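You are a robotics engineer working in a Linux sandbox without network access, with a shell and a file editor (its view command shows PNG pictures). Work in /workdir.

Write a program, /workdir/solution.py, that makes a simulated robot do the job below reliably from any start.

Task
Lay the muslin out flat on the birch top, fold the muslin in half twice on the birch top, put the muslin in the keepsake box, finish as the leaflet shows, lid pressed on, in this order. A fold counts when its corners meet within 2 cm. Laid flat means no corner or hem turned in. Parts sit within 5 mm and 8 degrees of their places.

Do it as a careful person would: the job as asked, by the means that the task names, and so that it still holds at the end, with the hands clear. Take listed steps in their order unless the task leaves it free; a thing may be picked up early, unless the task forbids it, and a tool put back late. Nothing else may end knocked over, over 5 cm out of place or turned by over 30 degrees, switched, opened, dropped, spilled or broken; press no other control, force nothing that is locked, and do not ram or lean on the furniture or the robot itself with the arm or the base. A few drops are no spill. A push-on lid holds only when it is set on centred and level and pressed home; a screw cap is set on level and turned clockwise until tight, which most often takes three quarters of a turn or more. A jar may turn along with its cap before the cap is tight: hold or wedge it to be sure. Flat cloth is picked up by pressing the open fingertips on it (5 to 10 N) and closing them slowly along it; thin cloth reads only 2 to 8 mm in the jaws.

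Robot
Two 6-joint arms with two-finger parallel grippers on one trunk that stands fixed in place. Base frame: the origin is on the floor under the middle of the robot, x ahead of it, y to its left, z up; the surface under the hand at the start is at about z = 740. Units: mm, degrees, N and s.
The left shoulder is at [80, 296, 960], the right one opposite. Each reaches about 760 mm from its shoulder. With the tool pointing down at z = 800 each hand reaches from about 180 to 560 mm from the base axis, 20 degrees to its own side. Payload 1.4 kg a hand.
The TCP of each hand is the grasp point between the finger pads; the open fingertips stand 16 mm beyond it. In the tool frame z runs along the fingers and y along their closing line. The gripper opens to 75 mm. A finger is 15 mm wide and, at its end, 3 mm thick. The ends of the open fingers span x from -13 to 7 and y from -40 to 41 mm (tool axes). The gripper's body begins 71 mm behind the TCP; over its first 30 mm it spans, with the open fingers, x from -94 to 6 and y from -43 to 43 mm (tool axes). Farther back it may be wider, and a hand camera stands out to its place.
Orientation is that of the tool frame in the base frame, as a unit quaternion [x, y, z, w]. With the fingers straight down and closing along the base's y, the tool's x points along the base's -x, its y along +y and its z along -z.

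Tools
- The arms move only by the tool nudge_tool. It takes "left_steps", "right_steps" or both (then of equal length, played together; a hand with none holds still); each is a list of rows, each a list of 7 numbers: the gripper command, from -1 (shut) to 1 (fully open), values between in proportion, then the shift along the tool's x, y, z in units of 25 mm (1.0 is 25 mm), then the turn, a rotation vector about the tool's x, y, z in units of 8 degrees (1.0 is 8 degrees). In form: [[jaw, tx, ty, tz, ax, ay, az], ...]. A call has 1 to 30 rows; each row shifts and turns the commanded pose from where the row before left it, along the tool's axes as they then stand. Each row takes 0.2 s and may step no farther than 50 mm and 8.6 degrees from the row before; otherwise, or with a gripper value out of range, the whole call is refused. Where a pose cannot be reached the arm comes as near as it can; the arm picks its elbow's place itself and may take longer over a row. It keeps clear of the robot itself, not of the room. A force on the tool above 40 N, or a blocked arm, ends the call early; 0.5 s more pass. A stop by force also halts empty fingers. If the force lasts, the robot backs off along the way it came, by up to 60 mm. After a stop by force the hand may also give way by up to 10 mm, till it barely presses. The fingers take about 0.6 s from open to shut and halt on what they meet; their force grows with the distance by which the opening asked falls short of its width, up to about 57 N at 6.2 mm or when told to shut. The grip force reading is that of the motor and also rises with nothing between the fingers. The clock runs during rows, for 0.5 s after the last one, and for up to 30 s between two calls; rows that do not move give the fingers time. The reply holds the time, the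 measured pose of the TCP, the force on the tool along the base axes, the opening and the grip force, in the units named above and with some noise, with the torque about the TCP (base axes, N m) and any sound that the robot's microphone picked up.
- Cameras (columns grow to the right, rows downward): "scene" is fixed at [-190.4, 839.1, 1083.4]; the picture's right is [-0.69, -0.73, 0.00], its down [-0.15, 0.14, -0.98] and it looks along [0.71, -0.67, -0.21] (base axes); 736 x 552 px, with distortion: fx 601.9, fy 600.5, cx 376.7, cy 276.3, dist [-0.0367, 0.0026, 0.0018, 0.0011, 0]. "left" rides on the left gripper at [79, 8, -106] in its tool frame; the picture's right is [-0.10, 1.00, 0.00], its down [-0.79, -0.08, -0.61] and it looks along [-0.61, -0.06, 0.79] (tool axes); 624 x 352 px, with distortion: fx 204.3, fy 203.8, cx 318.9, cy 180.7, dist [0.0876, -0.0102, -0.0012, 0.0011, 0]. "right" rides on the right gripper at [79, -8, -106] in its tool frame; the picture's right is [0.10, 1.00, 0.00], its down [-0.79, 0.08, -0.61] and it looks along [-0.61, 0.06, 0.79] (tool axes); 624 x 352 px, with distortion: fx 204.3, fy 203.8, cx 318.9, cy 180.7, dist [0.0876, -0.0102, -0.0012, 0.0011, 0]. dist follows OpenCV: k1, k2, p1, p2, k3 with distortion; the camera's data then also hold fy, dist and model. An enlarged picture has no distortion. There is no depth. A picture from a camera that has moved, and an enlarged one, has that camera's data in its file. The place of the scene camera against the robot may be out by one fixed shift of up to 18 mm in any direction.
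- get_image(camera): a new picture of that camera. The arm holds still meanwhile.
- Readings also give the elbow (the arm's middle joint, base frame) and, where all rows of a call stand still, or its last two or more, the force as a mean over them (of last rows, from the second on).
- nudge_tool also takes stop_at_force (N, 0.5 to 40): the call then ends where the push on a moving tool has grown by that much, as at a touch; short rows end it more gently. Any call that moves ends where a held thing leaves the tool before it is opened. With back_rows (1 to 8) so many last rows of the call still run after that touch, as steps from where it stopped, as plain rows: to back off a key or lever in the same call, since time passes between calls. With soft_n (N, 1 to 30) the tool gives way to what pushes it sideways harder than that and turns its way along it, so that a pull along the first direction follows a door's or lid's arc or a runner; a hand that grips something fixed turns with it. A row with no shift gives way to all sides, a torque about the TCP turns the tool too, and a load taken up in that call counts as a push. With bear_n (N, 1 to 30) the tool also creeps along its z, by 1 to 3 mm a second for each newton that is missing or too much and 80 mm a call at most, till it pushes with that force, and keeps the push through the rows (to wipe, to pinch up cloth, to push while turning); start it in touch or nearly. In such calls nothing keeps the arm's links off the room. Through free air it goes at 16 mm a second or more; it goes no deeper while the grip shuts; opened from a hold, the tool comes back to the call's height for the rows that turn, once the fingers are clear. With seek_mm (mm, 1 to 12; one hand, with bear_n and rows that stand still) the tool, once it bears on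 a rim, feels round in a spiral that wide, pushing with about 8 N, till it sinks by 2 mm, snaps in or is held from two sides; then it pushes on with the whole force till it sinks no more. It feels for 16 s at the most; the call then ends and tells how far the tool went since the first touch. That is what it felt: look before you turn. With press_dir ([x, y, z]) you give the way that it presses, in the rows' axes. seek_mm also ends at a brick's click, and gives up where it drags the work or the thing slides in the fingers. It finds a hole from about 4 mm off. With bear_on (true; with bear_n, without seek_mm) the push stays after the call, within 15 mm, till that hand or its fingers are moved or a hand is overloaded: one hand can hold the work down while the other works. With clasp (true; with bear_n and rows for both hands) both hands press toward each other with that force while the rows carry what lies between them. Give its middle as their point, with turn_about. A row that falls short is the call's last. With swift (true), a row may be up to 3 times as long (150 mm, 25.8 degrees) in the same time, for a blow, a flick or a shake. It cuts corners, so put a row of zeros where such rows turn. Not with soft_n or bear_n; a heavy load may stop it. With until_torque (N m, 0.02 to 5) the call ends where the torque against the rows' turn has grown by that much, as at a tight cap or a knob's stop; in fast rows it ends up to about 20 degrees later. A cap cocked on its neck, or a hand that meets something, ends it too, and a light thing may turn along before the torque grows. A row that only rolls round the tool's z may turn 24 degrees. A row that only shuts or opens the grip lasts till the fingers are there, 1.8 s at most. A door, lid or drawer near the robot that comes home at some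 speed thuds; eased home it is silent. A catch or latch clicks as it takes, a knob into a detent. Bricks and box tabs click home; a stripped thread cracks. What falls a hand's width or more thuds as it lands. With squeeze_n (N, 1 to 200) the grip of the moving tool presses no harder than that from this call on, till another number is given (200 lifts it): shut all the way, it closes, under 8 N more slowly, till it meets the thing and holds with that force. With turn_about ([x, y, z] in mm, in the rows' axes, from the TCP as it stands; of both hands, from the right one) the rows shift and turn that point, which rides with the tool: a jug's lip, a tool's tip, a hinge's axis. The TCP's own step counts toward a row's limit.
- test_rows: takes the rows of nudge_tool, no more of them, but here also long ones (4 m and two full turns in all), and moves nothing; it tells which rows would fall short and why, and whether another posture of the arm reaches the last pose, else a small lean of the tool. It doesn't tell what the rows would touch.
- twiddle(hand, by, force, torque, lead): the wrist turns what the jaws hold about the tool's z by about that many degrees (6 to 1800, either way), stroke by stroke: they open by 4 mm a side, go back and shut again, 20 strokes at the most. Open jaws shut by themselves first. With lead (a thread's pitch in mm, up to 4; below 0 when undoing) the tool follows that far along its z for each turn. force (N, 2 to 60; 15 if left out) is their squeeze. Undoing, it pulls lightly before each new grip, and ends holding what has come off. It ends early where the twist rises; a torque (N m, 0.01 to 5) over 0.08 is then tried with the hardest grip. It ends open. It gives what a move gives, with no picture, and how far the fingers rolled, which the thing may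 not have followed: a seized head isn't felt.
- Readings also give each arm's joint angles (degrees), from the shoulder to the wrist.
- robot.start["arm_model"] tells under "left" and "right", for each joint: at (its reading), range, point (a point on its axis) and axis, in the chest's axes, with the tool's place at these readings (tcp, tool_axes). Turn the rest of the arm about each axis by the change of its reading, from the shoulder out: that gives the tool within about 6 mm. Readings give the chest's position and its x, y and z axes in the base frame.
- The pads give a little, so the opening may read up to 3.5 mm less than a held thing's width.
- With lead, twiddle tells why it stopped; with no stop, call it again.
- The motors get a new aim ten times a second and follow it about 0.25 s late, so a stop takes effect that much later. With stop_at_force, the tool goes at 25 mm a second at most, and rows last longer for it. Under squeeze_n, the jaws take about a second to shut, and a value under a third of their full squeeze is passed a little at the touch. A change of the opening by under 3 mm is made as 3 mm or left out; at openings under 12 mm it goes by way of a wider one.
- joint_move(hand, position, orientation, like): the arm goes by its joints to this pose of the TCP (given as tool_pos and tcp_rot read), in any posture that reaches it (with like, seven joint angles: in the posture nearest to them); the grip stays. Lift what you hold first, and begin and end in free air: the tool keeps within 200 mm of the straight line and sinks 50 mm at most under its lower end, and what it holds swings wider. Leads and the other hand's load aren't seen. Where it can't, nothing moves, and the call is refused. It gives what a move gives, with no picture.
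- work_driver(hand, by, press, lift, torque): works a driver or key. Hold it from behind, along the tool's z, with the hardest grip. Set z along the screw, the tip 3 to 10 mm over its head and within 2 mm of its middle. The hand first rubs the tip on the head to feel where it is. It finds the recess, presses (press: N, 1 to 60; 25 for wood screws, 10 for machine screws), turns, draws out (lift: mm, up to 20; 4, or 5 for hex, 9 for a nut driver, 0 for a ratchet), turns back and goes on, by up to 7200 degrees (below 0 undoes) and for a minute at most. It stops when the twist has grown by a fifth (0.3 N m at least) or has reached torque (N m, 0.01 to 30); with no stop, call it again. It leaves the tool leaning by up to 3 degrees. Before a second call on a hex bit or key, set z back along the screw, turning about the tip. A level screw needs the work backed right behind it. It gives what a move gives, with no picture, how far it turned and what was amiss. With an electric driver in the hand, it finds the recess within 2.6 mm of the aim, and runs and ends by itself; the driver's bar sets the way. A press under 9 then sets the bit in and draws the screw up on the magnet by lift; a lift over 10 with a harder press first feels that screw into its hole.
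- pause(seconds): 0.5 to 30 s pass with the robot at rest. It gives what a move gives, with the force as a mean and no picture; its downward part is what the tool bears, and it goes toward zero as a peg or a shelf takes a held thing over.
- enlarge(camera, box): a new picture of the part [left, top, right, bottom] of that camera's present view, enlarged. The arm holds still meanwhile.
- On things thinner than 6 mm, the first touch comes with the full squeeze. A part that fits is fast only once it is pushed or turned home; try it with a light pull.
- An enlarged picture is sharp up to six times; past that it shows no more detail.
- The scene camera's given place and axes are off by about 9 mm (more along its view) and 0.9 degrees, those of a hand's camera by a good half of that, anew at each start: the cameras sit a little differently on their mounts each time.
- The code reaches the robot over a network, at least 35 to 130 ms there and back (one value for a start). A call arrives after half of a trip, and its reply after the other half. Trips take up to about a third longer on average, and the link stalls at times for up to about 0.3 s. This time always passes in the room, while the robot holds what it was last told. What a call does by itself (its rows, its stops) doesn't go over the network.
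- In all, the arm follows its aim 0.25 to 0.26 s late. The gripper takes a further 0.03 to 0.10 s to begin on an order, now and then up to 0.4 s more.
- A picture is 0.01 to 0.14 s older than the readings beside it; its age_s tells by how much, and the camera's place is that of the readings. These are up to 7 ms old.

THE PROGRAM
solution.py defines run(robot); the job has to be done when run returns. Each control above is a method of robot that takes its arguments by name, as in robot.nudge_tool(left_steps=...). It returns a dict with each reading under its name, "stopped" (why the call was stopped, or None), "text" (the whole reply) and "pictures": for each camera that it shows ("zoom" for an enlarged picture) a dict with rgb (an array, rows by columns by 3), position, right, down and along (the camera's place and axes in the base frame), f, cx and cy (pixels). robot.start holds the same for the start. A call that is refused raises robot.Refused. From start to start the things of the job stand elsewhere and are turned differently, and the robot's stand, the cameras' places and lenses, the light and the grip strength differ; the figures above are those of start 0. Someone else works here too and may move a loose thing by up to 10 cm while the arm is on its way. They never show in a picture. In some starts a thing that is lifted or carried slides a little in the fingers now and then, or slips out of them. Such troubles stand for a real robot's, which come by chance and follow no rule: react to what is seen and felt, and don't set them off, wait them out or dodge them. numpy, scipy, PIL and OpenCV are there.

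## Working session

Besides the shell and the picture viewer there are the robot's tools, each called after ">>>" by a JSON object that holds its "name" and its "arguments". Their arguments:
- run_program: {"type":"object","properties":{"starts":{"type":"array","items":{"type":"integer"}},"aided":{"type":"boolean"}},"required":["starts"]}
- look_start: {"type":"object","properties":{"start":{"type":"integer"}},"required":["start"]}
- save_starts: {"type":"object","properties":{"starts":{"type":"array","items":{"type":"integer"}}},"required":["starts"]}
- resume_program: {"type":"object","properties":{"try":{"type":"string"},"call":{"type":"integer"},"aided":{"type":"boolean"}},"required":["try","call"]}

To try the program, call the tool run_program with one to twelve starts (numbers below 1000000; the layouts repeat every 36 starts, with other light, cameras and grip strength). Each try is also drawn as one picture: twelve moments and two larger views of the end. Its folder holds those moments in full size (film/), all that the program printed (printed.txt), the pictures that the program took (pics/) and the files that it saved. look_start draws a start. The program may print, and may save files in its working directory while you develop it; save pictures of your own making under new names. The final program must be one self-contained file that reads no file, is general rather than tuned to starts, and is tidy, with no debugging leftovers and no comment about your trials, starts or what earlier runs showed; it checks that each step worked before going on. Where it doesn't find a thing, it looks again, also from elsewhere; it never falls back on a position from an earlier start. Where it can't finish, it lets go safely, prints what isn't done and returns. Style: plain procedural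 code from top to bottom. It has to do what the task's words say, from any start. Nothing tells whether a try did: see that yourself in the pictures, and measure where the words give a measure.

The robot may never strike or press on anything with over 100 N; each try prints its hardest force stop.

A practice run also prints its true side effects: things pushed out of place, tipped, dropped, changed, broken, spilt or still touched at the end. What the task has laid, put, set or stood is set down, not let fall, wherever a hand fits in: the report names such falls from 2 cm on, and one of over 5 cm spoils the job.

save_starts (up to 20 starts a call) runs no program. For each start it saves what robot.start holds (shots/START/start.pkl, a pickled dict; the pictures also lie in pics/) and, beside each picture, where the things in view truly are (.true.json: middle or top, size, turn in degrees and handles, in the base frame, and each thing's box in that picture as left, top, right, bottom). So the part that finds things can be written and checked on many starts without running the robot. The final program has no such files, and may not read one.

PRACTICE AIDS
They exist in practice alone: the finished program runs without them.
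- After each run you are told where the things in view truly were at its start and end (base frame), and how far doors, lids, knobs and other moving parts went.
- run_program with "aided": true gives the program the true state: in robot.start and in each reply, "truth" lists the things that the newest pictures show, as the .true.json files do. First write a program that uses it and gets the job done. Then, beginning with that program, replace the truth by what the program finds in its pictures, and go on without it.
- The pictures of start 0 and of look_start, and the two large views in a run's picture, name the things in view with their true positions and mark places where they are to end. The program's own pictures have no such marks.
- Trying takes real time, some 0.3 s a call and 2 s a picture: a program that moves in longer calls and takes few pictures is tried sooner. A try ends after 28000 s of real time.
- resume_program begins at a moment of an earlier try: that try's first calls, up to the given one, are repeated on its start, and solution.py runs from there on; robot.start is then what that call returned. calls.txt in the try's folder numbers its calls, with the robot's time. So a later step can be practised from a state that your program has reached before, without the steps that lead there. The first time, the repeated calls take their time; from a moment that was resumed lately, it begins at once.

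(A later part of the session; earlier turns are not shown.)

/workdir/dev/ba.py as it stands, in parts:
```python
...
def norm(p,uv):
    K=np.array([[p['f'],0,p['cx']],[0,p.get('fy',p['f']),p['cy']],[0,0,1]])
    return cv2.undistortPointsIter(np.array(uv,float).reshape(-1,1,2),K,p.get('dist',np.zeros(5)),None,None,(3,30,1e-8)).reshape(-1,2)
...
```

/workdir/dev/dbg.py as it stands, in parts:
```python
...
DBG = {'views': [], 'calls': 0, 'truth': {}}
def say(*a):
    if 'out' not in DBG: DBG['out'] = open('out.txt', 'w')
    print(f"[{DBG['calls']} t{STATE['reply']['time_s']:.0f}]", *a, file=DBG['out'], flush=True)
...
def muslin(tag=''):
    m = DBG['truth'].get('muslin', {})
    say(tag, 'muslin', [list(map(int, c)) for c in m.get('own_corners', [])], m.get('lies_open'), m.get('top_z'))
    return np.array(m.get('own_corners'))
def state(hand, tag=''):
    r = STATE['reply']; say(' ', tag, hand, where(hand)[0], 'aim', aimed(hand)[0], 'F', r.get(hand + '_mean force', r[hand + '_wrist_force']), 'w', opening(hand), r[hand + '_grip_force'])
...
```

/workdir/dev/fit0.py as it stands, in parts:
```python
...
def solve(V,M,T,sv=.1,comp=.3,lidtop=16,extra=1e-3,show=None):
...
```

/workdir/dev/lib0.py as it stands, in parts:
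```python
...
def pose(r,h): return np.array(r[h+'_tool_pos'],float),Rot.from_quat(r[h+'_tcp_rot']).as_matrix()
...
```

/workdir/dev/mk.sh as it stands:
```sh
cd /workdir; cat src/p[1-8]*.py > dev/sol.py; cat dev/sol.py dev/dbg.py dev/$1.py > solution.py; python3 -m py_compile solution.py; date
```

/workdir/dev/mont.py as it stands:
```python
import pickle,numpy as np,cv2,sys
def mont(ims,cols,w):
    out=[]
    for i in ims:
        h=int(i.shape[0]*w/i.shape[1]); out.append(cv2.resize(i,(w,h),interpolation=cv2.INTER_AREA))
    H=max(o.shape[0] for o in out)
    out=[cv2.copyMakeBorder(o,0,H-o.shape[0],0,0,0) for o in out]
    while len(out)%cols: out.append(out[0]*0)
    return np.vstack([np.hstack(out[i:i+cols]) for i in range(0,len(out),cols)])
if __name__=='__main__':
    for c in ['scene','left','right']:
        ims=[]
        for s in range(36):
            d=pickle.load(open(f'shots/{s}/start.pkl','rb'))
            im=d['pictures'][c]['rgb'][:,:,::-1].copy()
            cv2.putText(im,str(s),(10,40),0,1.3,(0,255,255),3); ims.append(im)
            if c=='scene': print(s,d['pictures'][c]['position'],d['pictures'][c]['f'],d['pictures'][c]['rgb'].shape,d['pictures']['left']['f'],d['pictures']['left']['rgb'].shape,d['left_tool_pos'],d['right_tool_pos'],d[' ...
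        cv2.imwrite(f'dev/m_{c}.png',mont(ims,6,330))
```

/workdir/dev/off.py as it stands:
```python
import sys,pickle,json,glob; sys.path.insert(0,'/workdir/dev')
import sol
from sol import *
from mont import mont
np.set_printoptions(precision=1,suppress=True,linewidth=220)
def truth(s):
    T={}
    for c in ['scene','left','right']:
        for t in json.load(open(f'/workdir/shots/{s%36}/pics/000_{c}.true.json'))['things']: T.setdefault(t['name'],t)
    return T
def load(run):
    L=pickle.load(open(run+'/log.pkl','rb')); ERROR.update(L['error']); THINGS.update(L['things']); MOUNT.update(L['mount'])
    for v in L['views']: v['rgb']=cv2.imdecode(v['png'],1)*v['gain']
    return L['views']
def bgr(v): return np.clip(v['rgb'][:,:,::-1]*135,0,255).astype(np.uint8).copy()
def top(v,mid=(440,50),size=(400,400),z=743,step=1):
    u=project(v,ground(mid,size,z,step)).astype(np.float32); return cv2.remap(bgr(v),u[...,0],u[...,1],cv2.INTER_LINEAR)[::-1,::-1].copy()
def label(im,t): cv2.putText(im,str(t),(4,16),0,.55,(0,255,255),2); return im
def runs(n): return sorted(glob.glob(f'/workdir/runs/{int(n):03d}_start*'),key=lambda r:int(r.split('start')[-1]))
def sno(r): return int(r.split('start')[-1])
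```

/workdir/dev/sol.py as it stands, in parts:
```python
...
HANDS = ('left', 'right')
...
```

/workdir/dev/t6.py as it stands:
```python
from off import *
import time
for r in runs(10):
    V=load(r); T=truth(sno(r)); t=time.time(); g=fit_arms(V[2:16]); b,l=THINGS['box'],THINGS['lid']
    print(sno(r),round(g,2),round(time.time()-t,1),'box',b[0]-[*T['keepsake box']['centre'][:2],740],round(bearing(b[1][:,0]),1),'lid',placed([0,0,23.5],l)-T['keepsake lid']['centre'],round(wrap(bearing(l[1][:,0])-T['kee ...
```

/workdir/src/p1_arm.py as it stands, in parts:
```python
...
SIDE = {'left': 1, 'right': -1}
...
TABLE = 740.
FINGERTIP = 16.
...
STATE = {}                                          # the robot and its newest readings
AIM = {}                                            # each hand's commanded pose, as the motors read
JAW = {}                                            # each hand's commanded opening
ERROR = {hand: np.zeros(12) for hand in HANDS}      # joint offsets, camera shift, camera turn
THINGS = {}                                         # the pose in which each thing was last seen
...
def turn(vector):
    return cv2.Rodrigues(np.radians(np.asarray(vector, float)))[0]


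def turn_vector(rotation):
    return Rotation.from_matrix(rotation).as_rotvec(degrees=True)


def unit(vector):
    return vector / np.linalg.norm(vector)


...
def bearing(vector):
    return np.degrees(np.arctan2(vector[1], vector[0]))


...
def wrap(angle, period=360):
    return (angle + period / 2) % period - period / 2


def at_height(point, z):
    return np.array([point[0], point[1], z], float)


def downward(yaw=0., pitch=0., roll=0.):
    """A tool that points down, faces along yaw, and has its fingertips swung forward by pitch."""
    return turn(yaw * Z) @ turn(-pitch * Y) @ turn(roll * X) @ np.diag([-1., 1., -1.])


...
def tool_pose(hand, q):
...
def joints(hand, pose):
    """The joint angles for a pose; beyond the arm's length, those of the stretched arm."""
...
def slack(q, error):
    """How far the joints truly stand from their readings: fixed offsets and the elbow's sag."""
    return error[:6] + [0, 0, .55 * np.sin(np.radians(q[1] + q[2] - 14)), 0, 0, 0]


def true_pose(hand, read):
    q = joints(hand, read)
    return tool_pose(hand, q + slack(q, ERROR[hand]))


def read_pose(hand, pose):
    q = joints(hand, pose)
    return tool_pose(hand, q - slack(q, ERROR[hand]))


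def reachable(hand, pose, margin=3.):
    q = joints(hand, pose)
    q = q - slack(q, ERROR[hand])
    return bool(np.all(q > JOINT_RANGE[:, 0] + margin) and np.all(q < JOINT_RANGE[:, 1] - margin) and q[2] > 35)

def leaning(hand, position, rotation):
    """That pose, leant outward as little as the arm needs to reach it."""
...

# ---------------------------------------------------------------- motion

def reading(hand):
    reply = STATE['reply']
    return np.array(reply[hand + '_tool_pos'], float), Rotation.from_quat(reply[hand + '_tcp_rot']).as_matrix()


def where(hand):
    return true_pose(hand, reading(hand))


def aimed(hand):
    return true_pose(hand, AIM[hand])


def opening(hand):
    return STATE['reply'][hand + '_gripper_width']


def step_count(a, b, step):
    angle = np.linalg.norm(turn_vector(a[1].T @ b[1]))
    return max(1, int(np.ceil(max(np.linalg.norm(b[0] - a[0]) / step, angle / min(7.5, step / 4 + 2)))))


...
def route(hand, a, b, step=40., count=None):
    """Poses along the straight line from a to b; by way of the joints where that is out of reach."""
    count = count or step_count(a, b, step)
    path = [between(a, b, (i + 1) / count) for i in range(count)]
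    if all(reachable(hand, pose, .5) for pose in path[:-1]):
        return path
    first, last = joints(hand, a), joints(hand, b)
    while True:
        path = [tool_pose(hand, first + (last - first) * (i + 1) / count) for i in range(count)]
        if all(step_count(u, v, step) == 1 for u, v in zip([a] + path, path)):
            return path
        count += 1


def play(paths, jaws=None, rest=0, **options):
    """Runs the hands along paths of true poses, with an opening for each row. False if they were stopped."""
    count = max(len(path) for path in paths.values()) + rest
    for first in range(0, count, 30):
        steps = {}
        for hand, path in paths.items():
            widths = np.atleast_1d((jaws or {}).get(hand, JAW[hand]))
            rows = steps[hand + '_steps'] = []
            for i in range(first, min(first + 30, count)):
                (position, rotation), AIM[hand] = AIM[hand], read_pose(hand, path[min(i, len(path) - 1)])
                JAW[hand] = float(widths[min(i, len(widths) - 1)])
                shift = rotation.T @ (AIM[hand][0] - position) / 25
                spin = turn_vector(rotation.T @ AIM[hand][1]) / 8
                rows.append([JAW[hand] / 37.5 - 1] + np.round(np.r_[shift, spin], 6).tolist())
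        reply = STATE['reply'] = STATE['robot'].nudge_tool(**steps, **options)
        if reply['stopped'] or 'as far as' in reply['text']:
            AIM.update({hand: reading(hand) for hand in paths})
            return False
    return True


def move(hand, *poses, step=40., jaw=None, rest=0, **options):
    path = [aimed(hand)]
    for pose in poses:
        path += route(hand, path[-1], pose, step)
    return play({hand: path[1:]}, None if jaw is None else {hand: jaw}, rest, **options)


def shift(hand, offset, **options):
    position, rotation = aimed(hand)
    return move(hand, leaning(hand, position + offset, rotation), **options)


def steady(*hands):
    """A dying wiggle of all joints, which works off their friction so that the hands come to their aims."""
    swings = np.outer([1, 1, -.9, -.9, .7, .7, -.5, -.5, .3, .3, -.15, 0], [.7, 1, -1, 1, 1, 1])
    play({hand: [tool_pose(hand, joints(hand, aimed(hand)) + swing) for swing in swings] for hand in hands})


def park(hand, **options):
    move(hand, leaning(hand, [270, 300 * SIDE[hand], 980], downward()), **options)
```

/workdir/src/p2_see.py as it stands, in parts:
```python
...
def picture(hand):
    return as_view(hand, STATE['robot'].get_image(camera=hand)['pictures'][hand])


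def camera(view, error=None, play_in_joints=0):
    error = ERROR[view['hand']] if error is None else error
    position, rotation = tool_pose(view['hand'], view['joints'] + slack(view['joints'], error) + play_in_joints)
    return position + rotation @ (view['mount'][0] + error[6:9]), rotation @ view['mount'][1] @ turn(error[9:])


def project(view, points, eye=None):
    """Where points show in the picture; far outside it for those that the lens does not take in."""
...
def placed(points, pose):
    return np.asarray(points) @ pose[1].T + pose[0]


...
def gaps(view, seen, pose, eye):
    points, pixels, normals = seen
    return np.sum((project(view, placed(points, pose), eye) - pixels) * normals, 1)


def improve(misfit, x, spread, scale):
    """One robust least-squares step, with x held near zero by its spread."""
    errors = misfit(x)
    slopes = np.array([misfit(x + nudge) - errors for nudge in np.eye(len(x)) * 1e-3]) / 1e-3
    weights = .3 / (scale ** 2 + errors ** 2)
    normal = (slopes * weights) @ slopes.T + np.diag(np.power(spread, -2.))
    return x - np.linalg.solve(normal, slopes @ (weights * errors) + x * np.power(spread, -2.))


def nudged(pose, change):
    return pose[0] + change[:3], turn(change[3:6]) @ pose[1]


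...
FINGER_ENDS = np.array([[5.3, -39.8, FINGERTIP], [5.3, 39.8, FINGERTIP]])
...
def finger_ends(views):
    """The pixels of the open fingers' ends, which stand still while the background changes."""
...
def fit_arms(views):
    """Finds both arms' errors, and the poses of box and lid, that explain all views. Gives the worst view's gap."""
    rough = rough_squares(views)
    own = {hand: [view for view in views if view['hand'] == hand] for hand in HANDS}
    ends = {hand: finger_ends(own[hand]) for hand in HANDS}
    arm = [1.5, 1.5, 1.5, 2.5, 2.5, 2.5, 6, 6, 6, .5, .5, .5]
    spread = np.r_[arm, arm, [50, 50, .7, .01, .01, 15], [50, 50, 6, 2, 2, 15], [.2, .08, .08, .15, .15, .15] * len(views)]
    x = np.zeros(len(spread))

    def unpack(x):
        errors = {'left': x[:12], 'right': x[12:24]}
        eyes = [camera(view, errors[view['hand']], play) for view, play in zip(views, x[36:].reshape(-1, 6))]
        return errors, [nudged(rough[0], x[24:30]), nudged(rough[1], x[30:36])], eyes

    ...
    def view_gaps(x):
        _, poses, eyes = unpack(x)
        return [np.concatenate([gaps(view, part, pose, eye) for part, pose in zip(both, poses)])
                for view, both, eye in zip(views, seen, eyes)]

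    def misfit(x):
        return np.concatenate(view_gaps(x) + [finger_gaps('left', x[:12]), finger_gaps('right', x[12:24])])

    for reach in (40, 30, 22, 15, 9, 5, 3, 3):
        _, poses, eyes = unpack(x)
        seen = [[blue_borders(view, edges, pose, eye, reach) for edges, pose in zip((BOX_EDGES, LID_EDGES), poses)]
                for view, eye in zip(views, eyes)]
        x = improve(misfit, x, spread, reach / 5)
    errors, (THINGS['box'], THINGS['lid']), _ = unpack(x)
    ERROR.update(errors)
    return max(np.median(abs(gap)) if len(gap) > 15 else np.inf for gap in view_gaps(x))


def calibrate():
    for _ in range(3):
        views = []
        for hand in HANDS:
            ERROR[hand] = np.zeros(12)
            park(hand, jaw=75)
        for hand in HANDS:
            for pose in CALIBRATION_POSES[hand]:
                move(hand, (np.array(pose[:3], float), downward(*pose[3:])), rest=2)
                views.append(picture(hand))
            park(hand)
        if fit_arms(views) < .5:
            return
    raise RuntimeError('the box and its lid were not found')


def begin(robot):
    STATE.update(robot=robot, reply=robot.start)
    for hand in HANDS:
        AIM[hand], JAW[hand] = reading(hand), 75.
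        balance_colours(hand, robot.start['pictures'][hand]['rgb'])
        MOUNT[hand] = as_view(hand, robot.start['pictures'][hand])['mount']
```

```bash
cd /workdir; cat > dev/t8.py <<'E'
from off import *
ims=[]
for r in [runs(10)[i] for i in (0,6,7,8)]:
    V=load(r)[2:16]
    for h in HANDS:
        W=[v for v in V if v['hand']==h]; e=finger_ends(W); print(sno(r),h,e.ravel(),e[1,0]-e[0,0])
        g=np.percentile([bgr(v) for v in W],70,axis=0).astype(np.uint8); x0,y0=(e.mean(0)-[80,15]).astype(int)
        im=cv2.resize(g[y0:y0+50,x0:x0+160],None,fx=4,fy=4,interpolation=cv2.INTER_CUBIC)
        for p in e: cv2.circle(im,tuple(((p-[x0,y0]+.5)*4).astype(int).tolist()),2,(0,255,0))
        ims.append(im)
cv2.imwrite('a.png',mont(ims,2,640))
E
cd dev; OMP_NUM_THREADS=1 python3 t8.py; python3 - <<'E'
import pickle
for s in (0,22):
  d=pickle.load(open(f'/workdir/shots/{s}/start.pkl','rb'))
  for h in ('left','right'): print(s,h,[(j.get('point')) for j in d['arm_model'][h].get('joints',[])] if isinstance(d['arm_model'][h],dict) else d['arm_model'][h])
E
```

```text
0 left [256.8 160.6 372.5 149.6] 115.64210261569417
0 right [250.9 161.1 363.5 171.1] 112.65441176470586
22 left [246.  156.9 372.8 146.1] 126.72073841319718
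22 right [269.7 144.6 379.5 155.4] 109.81267507002798
24 left [265.8 158.6 372.  149.6] 106.21288156288153
24 right [264.1 149.9 381.2 160.4] 117.11360929124476
26 left [261.  155.1 371.  145.1] 110.03084415584414
26 right [261.5 166.6 379.2 175.4] 117.63345864661653
0 left []
0 right []
22 left []
22 right []
```

View /workdir/dev/a.png

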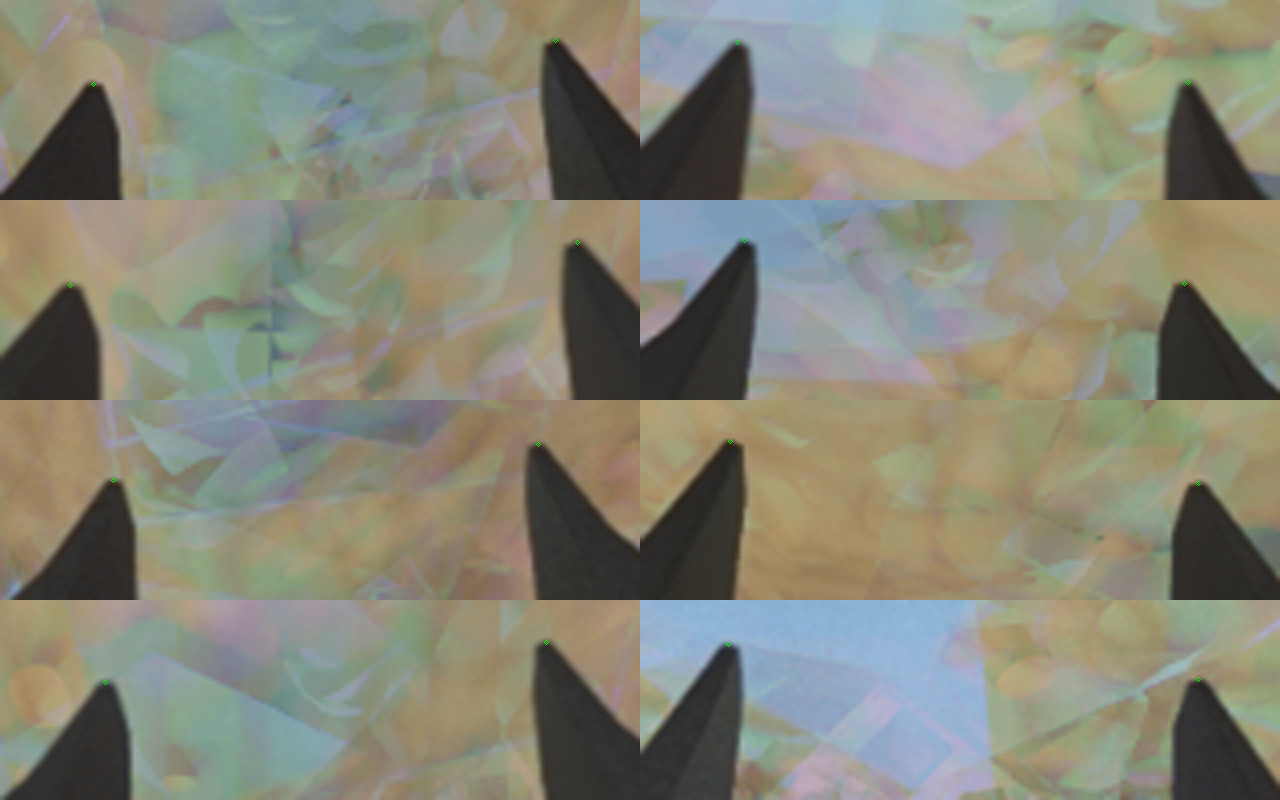

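```bash
cd /workdir; python3 - <<'E'
s=open('src/p1_arm.py').read()
s=s.replace("ERROR = {hand: np.zeros(12) for hand in HANDS}      # joint offsets, camera shift, camera turn","ERROR = {hand: np.zeros(15) for hand in HANDS}      # joint offsets, camera shift and turn, shoulder shift")
s=s.replace('''def true_pose(hand, read):
    q = joints(hand, read)
    return tool_pose(hand, q + slack(q, ERROR[hand]))


def read_pose(hand, pose):
    q = joints(hand, pose)
    return tool_pose(hand, q - slack(q, ERROR[hand]))


def reachable(hand, pose, margin=3.):
    q = joints(hand, pose)
    q = q - slack(q, ERROR[hand])
''','''def true_pose(hand, q, error=None):
    error = ERROR[hand] if error is None else error
    position, rotation = tool_pose(hand, q + slack(q, error))
    return position + error[12:], rotation


def read_joints(hand, pose):
    q = joints(hand, (pose[0] - ERROR[hand][12:], pose[1]))
    return q - slack(q, ERROR[hand])


def reachable(hand, pose, margin=3.):
    q = read_joints(hand, pose)
''')
s=s.replace("true_pose(hand, reading(hand))","true_pose(hand, joints(hand, reading(hand)))").replace("true_pose(hand, AIM[hand])","true_pose(hand, joints(hand, AIM[hand]))")
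s=s.replace("first, last = joints(hand, a), joints(hand, b)","first, last = read_joints(hand, a), read_joints(hand, b)").replace("path = [tool_pose(hand, first +","path = [true_pose(hand, first +")
s=s.replace("(position, rotation), AIM[hand] = AIM[hand], read_pose(hand, path[min(i, len(path) - 1)])","position, rotation = AIM[hand]\n                AIM[hand] = tool_pose(hand, read_joints(hand, path[min(i, len(path) - 1)]))")
s=s.replace("[tool_pose(hand, joints(hand, aimed(hand)) + swing)","[true_pose(hand, joints(hand, AIM[hand]) + swing)")
open('src/p1_arm.py','w').write(s)
s=open('src/p2_see.py').read()
s=s.replace("position, rotation = tool_pose(view['hand'], view['joints'] + slack(view['joints'], error) + play_in_joints)","position, rotation = true_pose(view['hand'], view['joints'] + play_in_joints, error)").replace("turn(error[9:])","turn(error[9:12])")
a=s.index("def improve");b=s.index("def nudged")
s=s[:a]+'''def improve(misfit, x, scale):
    """One least-squares step. misfit gives gaps, of which the wide ones count less, and doubts in units of one."""
    gap, doubt = misfit(x)
    errors = np.r_[gap, doubt]
    slopes = np.array([np.concatenate(misfit(x + nudge)) - errors for nudge in np.eye(len(x)) * 1e-3]) / 1e-3
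    weights = np.r_[.3 / (scale ** 2 + gap ** 2), np.ones(len(doubt))]
    return x - np.linalg.solve((slopes * weights) @ slopes.T, slopes @ (weights * errors))


'''+s[b:]
a=s.index("    arm = [1.5");b=s.index("    for reach in (40")
s=s[:a]+'''    arm = [.7, .7, 1, 2.5, 2.5, 2.5, 6, 6, 6, .4, .4, .4, 15, 6, 4]
    backlash = [.2, .08, .08, .15, .15, .15] * len(views)
    spread = np.r_[arm, arm, [50, 50, .7, .01, .01, 15], [50, 50, 6, 2, 2, 15], backlash]
    x = np.zeros(len(spread))

    def unpack(x):
        errors = {'left': x[:15], 'right': x[15:30]}
        eyes = [camera(view, errors[view['hand']], play) for view, play in zip(views, x[42:].reshape(-1, 6))]
        return errors, [nudged(rough[0], x[30:36]), nudged(rough[1], x[36:42])], eyes

    def arm_doubts(hand, error):
        """The fingers' ends show where they are, and the readings are right within millimetres at rest."""
        view, q = own[hand][0], joints(hand, rest_pose(hand))
        eye = view['mount'][0] + error[6:9], view['mount'][1] @ turn(error[9:12])
        return np.r_[(project(view, FINGER_ENDS, eye) - ends[hand]).ravel() / .6,
                     (true_pose(hand, q, error)[0] - tool_pose(hand, q)[0]) / 4]

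    def view_gaps(x):
        _, poses, eyes = unpack(x)
        return [np.concatenate([gaps(view, part, pose, eye) for part, pose in zip(both, poses)])
                for view, both, eye in zip(views, seen, eyes)]

    def misfit(x):
        return np.concatenate(view_gaps(x)), np.r_[x / spread, arm_doubts('left', x[:15]), arm_doubts('right', x[15:30])]

'''+s[b:]
s=s.replace("x = improve(misfit, x, spread, reach / 5)","x = improve(misfit, x, reach / 5)").replace("np.zeros(12)","np.zeros(15)")
open('src/p2_see.py','w').write(s)
s=open('src/p1_arm.py').read()
s=s.replace('''def park(hand, **options):
    move(hand, leaning(hand, [270, 300 * SIDE[hand], 980], downward()), **options)''','''def rest_pose(hand):
    return np.array([280., 300. * SIDE[hand], 980.]), downward()


def park(hand, **options):
    move(hand, leaning(hand, *rest_pose(hand)), **options)''')
open('src/p1_arm.py','w').write(s)
s=open('dev/off.py').read()
s=s.replace("ERROR.update(L['error'])","ERROR.update({h:np.r_[e,0,0,0][:15] for h,e in L['error'].items()})")
open('dev/off.py','w').write(s)
E
bash dev/mk.sh e5; cd dev; sed -i "s/ERROR\['left'\]\[:9\],ERROR\['right'\]\[:9\])/[(project(W[0],FINGER_ENDS,(W[0]['mount'][0]+ERROR[h][6:9],W[0]['mount'][1]@turn(ERROR[h][9:12])))-finger_ends(W)).ravel() for h,W in (('left',V[2:9]),('right',V[9:16]))]); pickle.dump((dict(ERROR),dict(THINGS)),open(r+'\/cal.pkl','wb'))/" t6.py; OMP_NUM_THREADS=1 python3 t6.py
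```

```text
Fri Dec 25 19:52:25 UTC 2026
0 0.17 3.6 box [-0.2  1.   0.1] -0.1 lid [-0.8 -0.9 -0.3] 0.0 2.2 2 | [array([ 0.5, -0.3,  0.5, -0.1]), array([ 0.3, -0.1, -1.1, -0. ])]
5 0.12 3.5 box [ 1.5  0.3 -0.1] -0.2 lid [ 0.1 -1.3 -1.2] -0.5 1.9 2 | [array([-0.5, -0. ,  0.5, -0.5]), array([-0.4, -0.6, -0.7,  0.4])]
8 0.25 3.5 box [-0.3  1.5 -0.2] -0.2 lid [-1.5 -0.2 -0.9] -0.3 0.4 0 | [array([ 0.4,  0.2, -0. ,  0.1]), array([-0.1, -0.2, -0.7, -0.1])]
12 0.11 3.6 box [-0.7  2.2 -0.1] -0.2 lid [-1.7  1.5 -0.6] 0.1 0.3 0 | [array([-0.1,  0. , -0.3,  0.1]), array([ 0.1, -0.1, -1.1,  0.2])]
15 0.1 3.5 box [-2.7  2.3 -0. ] -0.0 lid [-2.3  0.8 -0.5] -0.2 0.2 0 | [array([0.3, 0.6, 0.2, 0. ]), array([ 0.1, -0.5, -0.6,  0.3])]
17 0.17 3.4 box [-1.4  1.9 -0. ] -0.0 lid [-1.5  0.5 -1.5] -0.5 2.0 2 | [array([ 0.2, -0.1, -0.1,  0.1]), array([ 0.7,  0.3, -1. ,  0.1])]
22 0.14 3.7 box [-0.1  3.2 -0.1] -0.2 lid [-1.8  2.2  0.3] -0.5 2.0 2 | [array([ 0.2, -0. , -0.2,  0. ]), array([ 0.2,  0.2, -1.2, -0.1])]
24 0.09 3.8 box [-0.4  1.   0. ] -0.1 lid [-0.3 -0.6 -0.6] 0.5 0.4 0 | [array([-0.3,  0.1,  0.1, -0.1]), array([ 0.1,  0.1, -0.6,  0.1])]
26 0.15 4.0 box [-0.4  0.5 -0.1] -0.1 lid [-1.2 -0.3 -0.1] -0.4 0.3 0 | [array([ 0.1, -0.2,  0.5, -0.2]), array([ 0. , -0.3, -0.6,  0. ])]
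31 0.11 3.8 box [-1.2  3.  -0.1] 0.1 lid [ 0.9  1.4 -0.8] -0.3 0.2 0 | [array([ 0.2,  0.5,  0.3, -0.5]), array([-0. , -0.3, -0.6,  0.1])]
33 0.11 3.5 box [ 0.3  1.6 -0.1] -0.4 lid [-3.8  0.5 -0.3] -0.4 0.6 0 | [array([ 0.1, -0.2, -0. ,  0.3]), array([ 0.3, -0.1, -0.7, -0.1])]
34 0.09 3.5 box [-2.6  0.6 -0.1] 0.3 lid [ 0.1 -0.  -1.5] 0.8 0.2 0 | [array([-0.4, -0.6, -0. ,  0.3]), array([ 0. , -0.2, -0.8,  0.2])]
```

```bash
cd /workdir; cd dev; cat >> off.py <<'E'
def load10(r):
    V=load(r); e,t=pickle.load(open(r+'/cal.pkl','rb')); ERROR.update(e); THINGS.update(t); return V
E
cat > t8.py <<'E'
from off import *
V=load10(runs(10)[6]); ims=[bgr(v) for v in V[16:20]]
o=[]
for r in runs(10):
    V=load10(r);b=THINGS['box'][0];o.append(label(top(V[17],b+[120,-640,0],(330,330),755,1.6),sno(r)))
cv2.imwrite('a.png',np.vstack([mont(ims,2,624),mont(o,6,208)]))
E
python3 t8.py
```

```text
(no output)
```

View /workdir/dev/a.png

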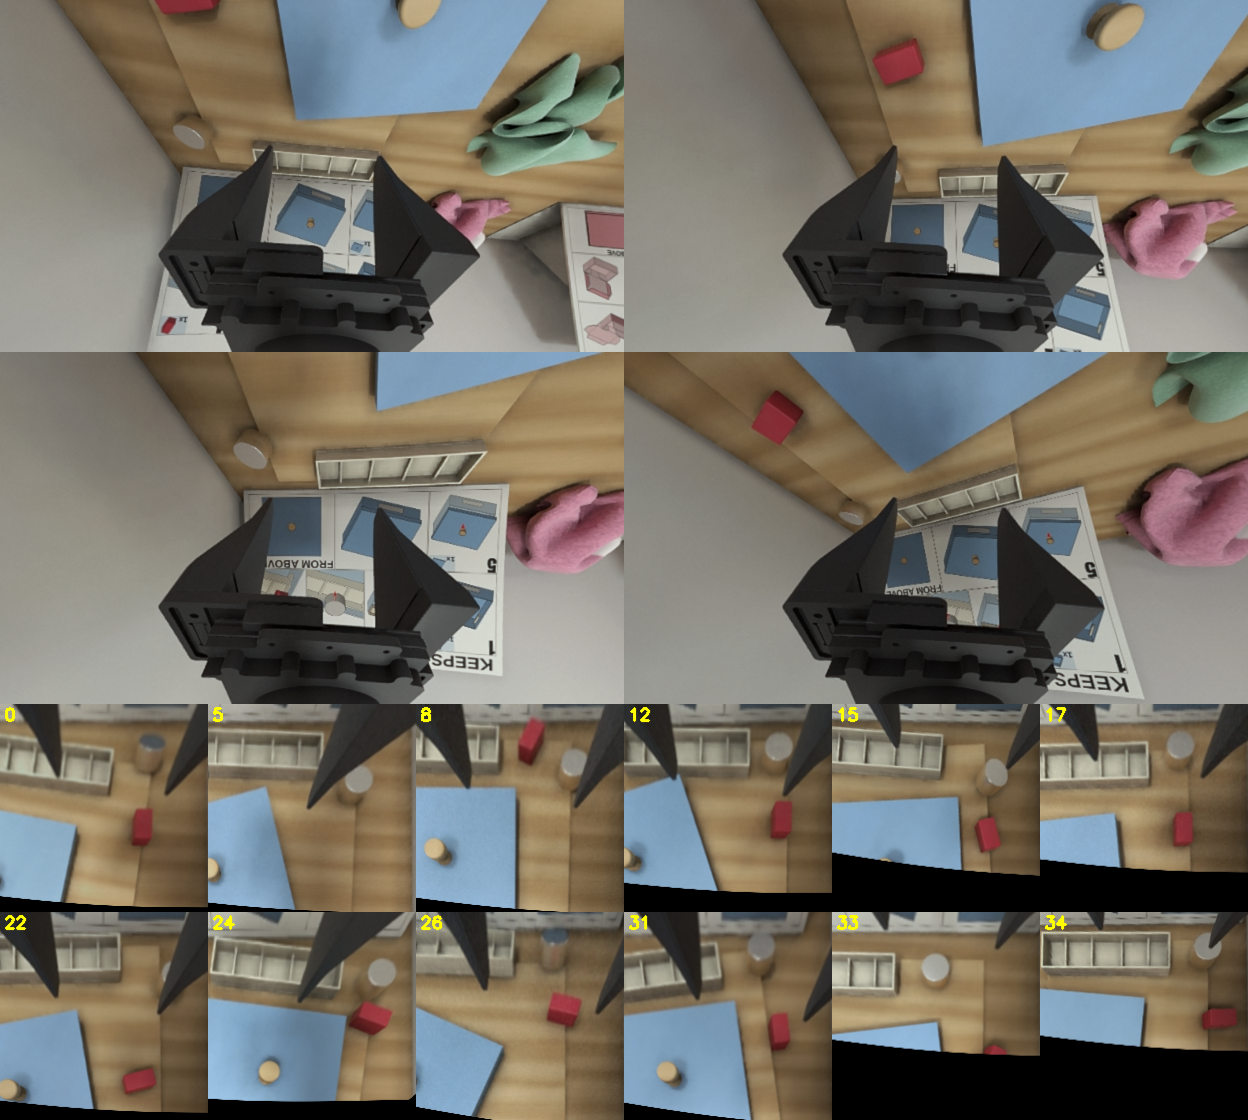

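```bash
cd /workdir/dev; cat > t8.py <<'E'
from off import *
np.set_printoptions(precision=2)
for s in (0,22,26,29):
    L=pickle.load(open(f'../runs/006_start{s}/log.pkl','rb')); d=pickle.load(open(f'../shots/{s}/start.pkl','rb'))
    for h in HANDS:
        p=np.array(d[h+'_tool_pos']);R=Rotation.from_quat(d[h+'_tcp_rot']).as_matrix(); Q=[joints(h,(p,R))]; out=[]
        for n,k,e,t in L:
            if n!='nudge_tool' or h+'_steps' not in k: continue
            m=len(Q)
            for r in k[h+'_steps']: p=p+R@np.array(r[1:4])*25;R=R@turn(np.array(r[4:])*8);Q.append(joints(h,(p,R)))
            pr=np.array(e[h+'_tool_pos']),Rotation.from_quat(e[h+'_tcp_rot']).as_matrix()
            if 'as far' in e['text'] or e['stopped']: p,R=pr; continue
            D=np.diff(Q[m-1:],axis=0); D=D[abs(D).max(1)>1e-3]
            if len(D): out.append(np.r_[joints(h,pr)-Q[-1],D[-1]])
        o=np.array(out); txt=''
        for j in range(6):
            a=o[o[:,6+j]>.4,j];b=o[o[:,6+j]<-.4,j]; txt+=f' | {np.median(a):5.2f}~{np.std(a):.2f} {np.median(b):5.2f}~{np.std(b):.2f}'
        print(s,h[0],len(o),txt)
E
python3 t8.py 2>/dev/null
```

```text
0 l 23  | -0.25~0.16  0.12~0.09 | -0.53~0.74  0.75~0.20 | -0.49~0.50  0.03~1.12 | -0.18~0.55  0.17~0.14 | -0.19~0.11  0.44~0.12 | -0.45~0.21  0.42~0.18
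0 r 14  | -0.24~0.18  0.19~0.10 | -0.89~0.47  0.95~0.29 | -0.41~0.43  1.13~1.78 | -0.98~1.10  0.54~0.09 | -0.27~0.09  0.55~0.10 | -0.46~0.13  0.31~0.19
22 l 23  | -0.32~0.22  0.15~0.16 | -0.36~0.76  1.02~0.38 | -0.64~0.35  0.14~1.25 | -0.29~0.60  0.49~0.13 | -0.42~0.04  0.06~0.16 | -0.38~0.26  0.55~0.25
22 r 9  | -0.16~0.17  0.13~0.19 | -0.83~1.00  0.76~0.29 | -0.13~0.05  1.86~1.83 | -0.93~1.01  0.21~0.09 | -0.25~0.05  0.22~0.17 | -0.41~0.19  0.20~0.15
26 l 23  | -0.21~0.09  0.11~0.09 | -0.56~0.68  0.80~0.26 | -0.40~0.35  0.10~1.07 | -0.28~0.53  0.18~0.16 | -0.25~0.11  0.39~0.21 | -0.24~0.20  0.55~0.10
26 r 14  | -0.22~0.60  0.09~0.17 | -0.90~1.10  0.59~0.29 |  0.10~0.33  0.84~2.18 | -0.30~1.35 -0.10~0.35 | -0.40~0.16  0.43~0.17 | -0.47~0.08  0.55~0.16
29 l 23  | -0.13~0.23  0.17~0.18 | -0.59~0.91  0.80~0.24 | -0.50~0.40  0.39~1.56 | -0.26~0.73  0.64~0.28 | -0.26~0.12  0.44~0.17 | -0.28~0.30  0.36~0.19
29 r 9  | -0.26~0.21  0.03~0.07 | -0.29~2.07  0.83~0.25 | -0.08~0.84 -1.27~3.08 |  0.79~1.88  0.32~0.19 | -0.40~0.02  0.41~0.13 | -0.22~0.26  0.22~0.19
```

```bash
cd /workdir; python3 - <<'E'
s=open('src/p1_arm.py').read()
s=s.replace('''def steady(*hands):''','''def move_both(poses, step=40., jaw=None, rest=0, count=None, **options):
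    count = count or max(step_count(aimed(hand), pose, step) for hand, pose in poses.items())
    paths = {hand: route(hand, aimed(hand), pose, step, count) for hand, pose in poses.items()}
    return play(paths, None if jaw is None else dict.fromkeys(poses, jaw), rest, **options)


def corrected(hand, pose, gain=.85):
    """The hand's aim, moved on by what the hand still lacks of that pose."""
    (position, rotation), aim = where(hand), aimed(hand)
    return aim[0] + gain * (pose[0] - position), turn(gain * turn_vector(pose[1] @ rotation.T)) @ aim[1]


def home_in(poses, tolerance=2.5, rounds=3):
    for _ in range(rounds):
        off = {hand: pose for hand, pose in poses.items() if np.linalg.norm(pose[0] - where(hand)[0]) > tolerance}
        if not off:
            return
        move_both({hand: corrected(hand, pose) for hand, pose in off.items()}, step=15)


def grip(hand, width, rows=1, **options):
    play({hand: [aimed(hand)] * rows}, {hand: np.linspace(JAW[hand], width, rows + 1)[1:]}, **options)
    return opening(hand)


def steady(*hands):''')
s=s.replace('''# ---------------------------------------------------------------- motion
''','''def pitched(hand, ends, yaw, least=0):
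    """The pose with the fingers' ends at that point, closing level, and pitched as little as the arm needs."""
    for pitch in range(least, 50, 2):
        rotation = downward(yaw, pitch)
        pose = ends - rotation @ [0, 0, FINGERTIP], rotation
        if reachable(hand, pose, 5) and reachable(hand, (pose[0] + 25 * Z, rotation), 2):
            return pose
    return None


def raised(hand, pose, height):
    return leaning(hand, pose[0] + height * Z, pose[1])


# ---------------------------------------------------------------- motion
''')
open('src/p1_arm.py','w').write(s)
E
cat > dev/x1.py <<'E'
def start_no(robot):
    return STARTS[round(float(robot.start['pictures']['scene']['position'][0]), 1)]
def T(name): return np.array(DBG['truth'][name]['centre'])
def slide_box(to):
    pos, rot = THINGS['box']; yaw = bearing(rot[:, 0])
    pose = pitched('left', placed([-10, -102, 52], THINGS['box']), yaw)
    move('left', raised('left', pose, 45), jaw=30); home_in({'left': raised('left', pose, 45)}, 4)
    move('left', pose, step=20); grip('left', 0); state('left', 'box held')
    goal = (pose[0] + at_height(to - pos, 0), pose[1]); move('left', corrected('left', goal, 1), step=15); home_in({'left': goal})
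    THINGS['box'] = pos + at_height(where('left')[0] - pose[0], 0), rot
    grip('left', 30); shift('left', 50 * Z); say('box', THINGS['box'][0], T('keepsake box'))
def lid_aside():
    box = THINGS['box'][0]; pos, rot = THINGS['lid']; yaw = wrap(bearing(rot[:, 0]), 90)
    x = box[0] - 65; y = box[1] - 560
    for n in ('toy brick', 'tooth tin'):
        if T(n)[0] < x + 108 + 38: y = max(y, T(n)[1] + 108 + 40)
    pose = pitched('right', placed([0, 0, 25], THINGS['lid']), 10 + yaw / 2)
    move('right', raised('right', pose, 45), jaw=55); home_in({'right': raised('right', pose, 45)}, 3)
    move('right', pose, step=20); home_in({'right': pose}); grip('right', 0); state('right', 'lid held')
    goal = np.array([x, y, pose[0][2]]), turn(-yaw * Z) @ pose[1]
    move('right', raised('right', pose, 40), raised('right', goal, 40), step=25); home_in({'right': raised('right', goal, 40)}, 4)
    shift('right', -48 * Z, step=15); state('right', 'lid down'); grip('right', 55); shift('right', 60 * Z); say('lid', goal[0], T('keepsake lid'), DBG['truth']['keepsake lid']['yaw'])
def pinch(spots, width=45, deep=14, rows=8, pic=True):
    poses = {}
    for h, (p, yaw, least) in spots.items():
        poses[h] = pitched(h, at_height(p, TABLE), yaw, least)
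        if poses[h] is None: poses[h] = pitched(h, at_height(p, TABLE), yaw + 180, least)
    move_both({h: raised(h, p, 75) for h, p in poses.items()}, jaw=width)
    near = {h: (p[0] + 18 * Z, p[1]) for h, p in poses.items()}
    move_both(near, step=25); home_in(near, 3, 2)
    move_both({h: (aimed(h)[0] - (18 + deep - max(0, where(h)[0][2] - aimed(h)[0][2]) * 0) * Z, aimed(h)[1]) for h in poses}, step=12)
    for h in poses: state(h, 'down')
    w = np.linspace(width, 0, rows + 1)[1:]
    play({h: [(aimed(h)[0] + .02 * i * Z, aimed(h)[1]) for i in range(1, rows + 1)] for h in poses}, dict.fromkeys(poses, w), rest=1)
    for h in poses:
        state(h, 'shut')
        if pic: picture(h)
    return all(opening(h) > .5 for h in poses)
def corner(h, k, inside=12, **kw):
    for t in range(3):
        c = muslin('pre'); d = unit((T('muslin') - c[k])[:2])
        if pinch({h: (c[k, :2] + (inside + 5 * t) * d, bearing(d), 0)}, **kw): return True
        grip(h, 45); shift(h, 50 * Z)
def two(x, z, half, yaw=40, pitch=0, **k):
    y = STATE['mid']
    return {h: leaning(h, [x, y + half * SIDE[h], z], downward(-yaw * SIDE[h], pitch)) for h in HANDS}
def overview():
    y = STATE['mid']
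    move_both({h: leaning(h, [430, y + 140 * SIDE[h], 990], downward(-25 * SIDE[h], 15)) for h in HANDS}, jaw=75, rest=1)
    for h in HANDS: picture(h)
def prepare(robot):
    begin(robot); calibrate(); STATE['home'] = THINGS['box']; b = THINGS['box'][0]
    STATE['mid'] = b[1] - 238; STATE['near'] = max(b[0] - 90, 230)
    lid_aside(); park('right'); slide_box(b + 45 * Y)
E
python3 - <<'E'
import pickle
S={round(float(pickle.load(open(f'/workdir/shots/{s}/start.pkl','rb'))['pictures']['scene']['position'][0]),1):s for s in range(36)}
print(len(S)); open('/workdir/dev/x0.py','w').write(f'STARTS = {S}\n')
E
cat > dev/e6.py <<'E'
def main(robot):
    s = start_no(robot); prepare(robot); v = [0, 8, 12, 22, 26, 31, 29, 1].index(s) % 4; y = STATE['mid']; x0 = STATE['near']; say('variant', v)
    corner('left', 3)
    shift('left', 50 * Z); move('left', leaning('left', [450, y + 150, 850], downward(-40, 10, -20))); muslin('left up')
    corner('right', 0); shift('right', 50 * Z)
    move_both(two(400, 880, 100)); move_both(two(420, 1070, 105)); muslin('hang')
    for half in (112, 120, 128):
        move_both(two(420, 1070, half), rest=1); muslin(f'half {half}'); state('left'); state('right')
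    for h in HANDS: picture(h)
    robot = STATE['robot']; robot.get_image(camera='scene')
    H = 118
    def seq(L): P = [two(*a) for a in L]; play({h: [p[h] for p in P] for h in HANDS}, rest=3, swift=True); muslin('shaken'); state('left'); state('right')
    move_both(two(420, 1070, H))
    if v == 1: seq([(460, 1070, H), (380, 1070, H)] * 4 + [(420, 1070, H)])
    if v == 2: seq([(420, 1130, H), (420, 1130, H), (420, 1050, H)] * 4 + [(420, 1070, H)])
    if v == 3: seq([(480, 1070, H), (480, 1070, H), (380, 1070, H), (380, 1070, H)] * 3 + [(420, 1070, H)])
    robot.get_image(camera='scene')
    move_both(two(x0 + 320, 1050, H)); muslin('far')
    P = [two(x0 + a, z, H) for a, z in [(300, 1020), (275, 1000), (250, 985), (225, 970), (200, 950), (175, 925), (150, 895), (125, 865), (100, 835), (75, 808), (50, 785), (25, 770), (10, 762)]]
    play({h: [p[h] for p in P] for h in HANDS}); muslin('laid'); state('left'); state('right')
    move_both(two(x0 + 8, 760, H + 6), jaw=40, rest=2); move_both(two(x0, 830, H + 10)); muslin('released'); overview(); c = muslin('seen')
    # pull the far corners out
    for h, k in (('left', 2), ('right', 1)):
        park('right' if h == 'left' else 'left')
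        c = muslin(); d = unit((T('muslin') - c[k])[:2])
        if pinch({h: (c[k, :2] + 14 * d, bearing(-d) + 20 * -SIDE[h], 0)}, width=36):
            shift(h, 20 * Z); goal = np.array([x0 + 270, y + 135 * SIDE[h], 765]); muslin('held')
            move(h, leaning(h, goal, aimed(h)[1]), step=15); muslin('pulled')
        grip(h, 40); shift(h, 60 * Z); muslin('let go')
    overview(); muslin('end')
E
sed -i 's#dev/dbg.py dev/$1.py#dev/dbg.py dev/x0.py dev/x1.py dev/$1.py#' dev/mk.sh; bash dev/mk.sh e6
```

```text
36
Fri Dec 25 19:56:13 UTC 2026
```

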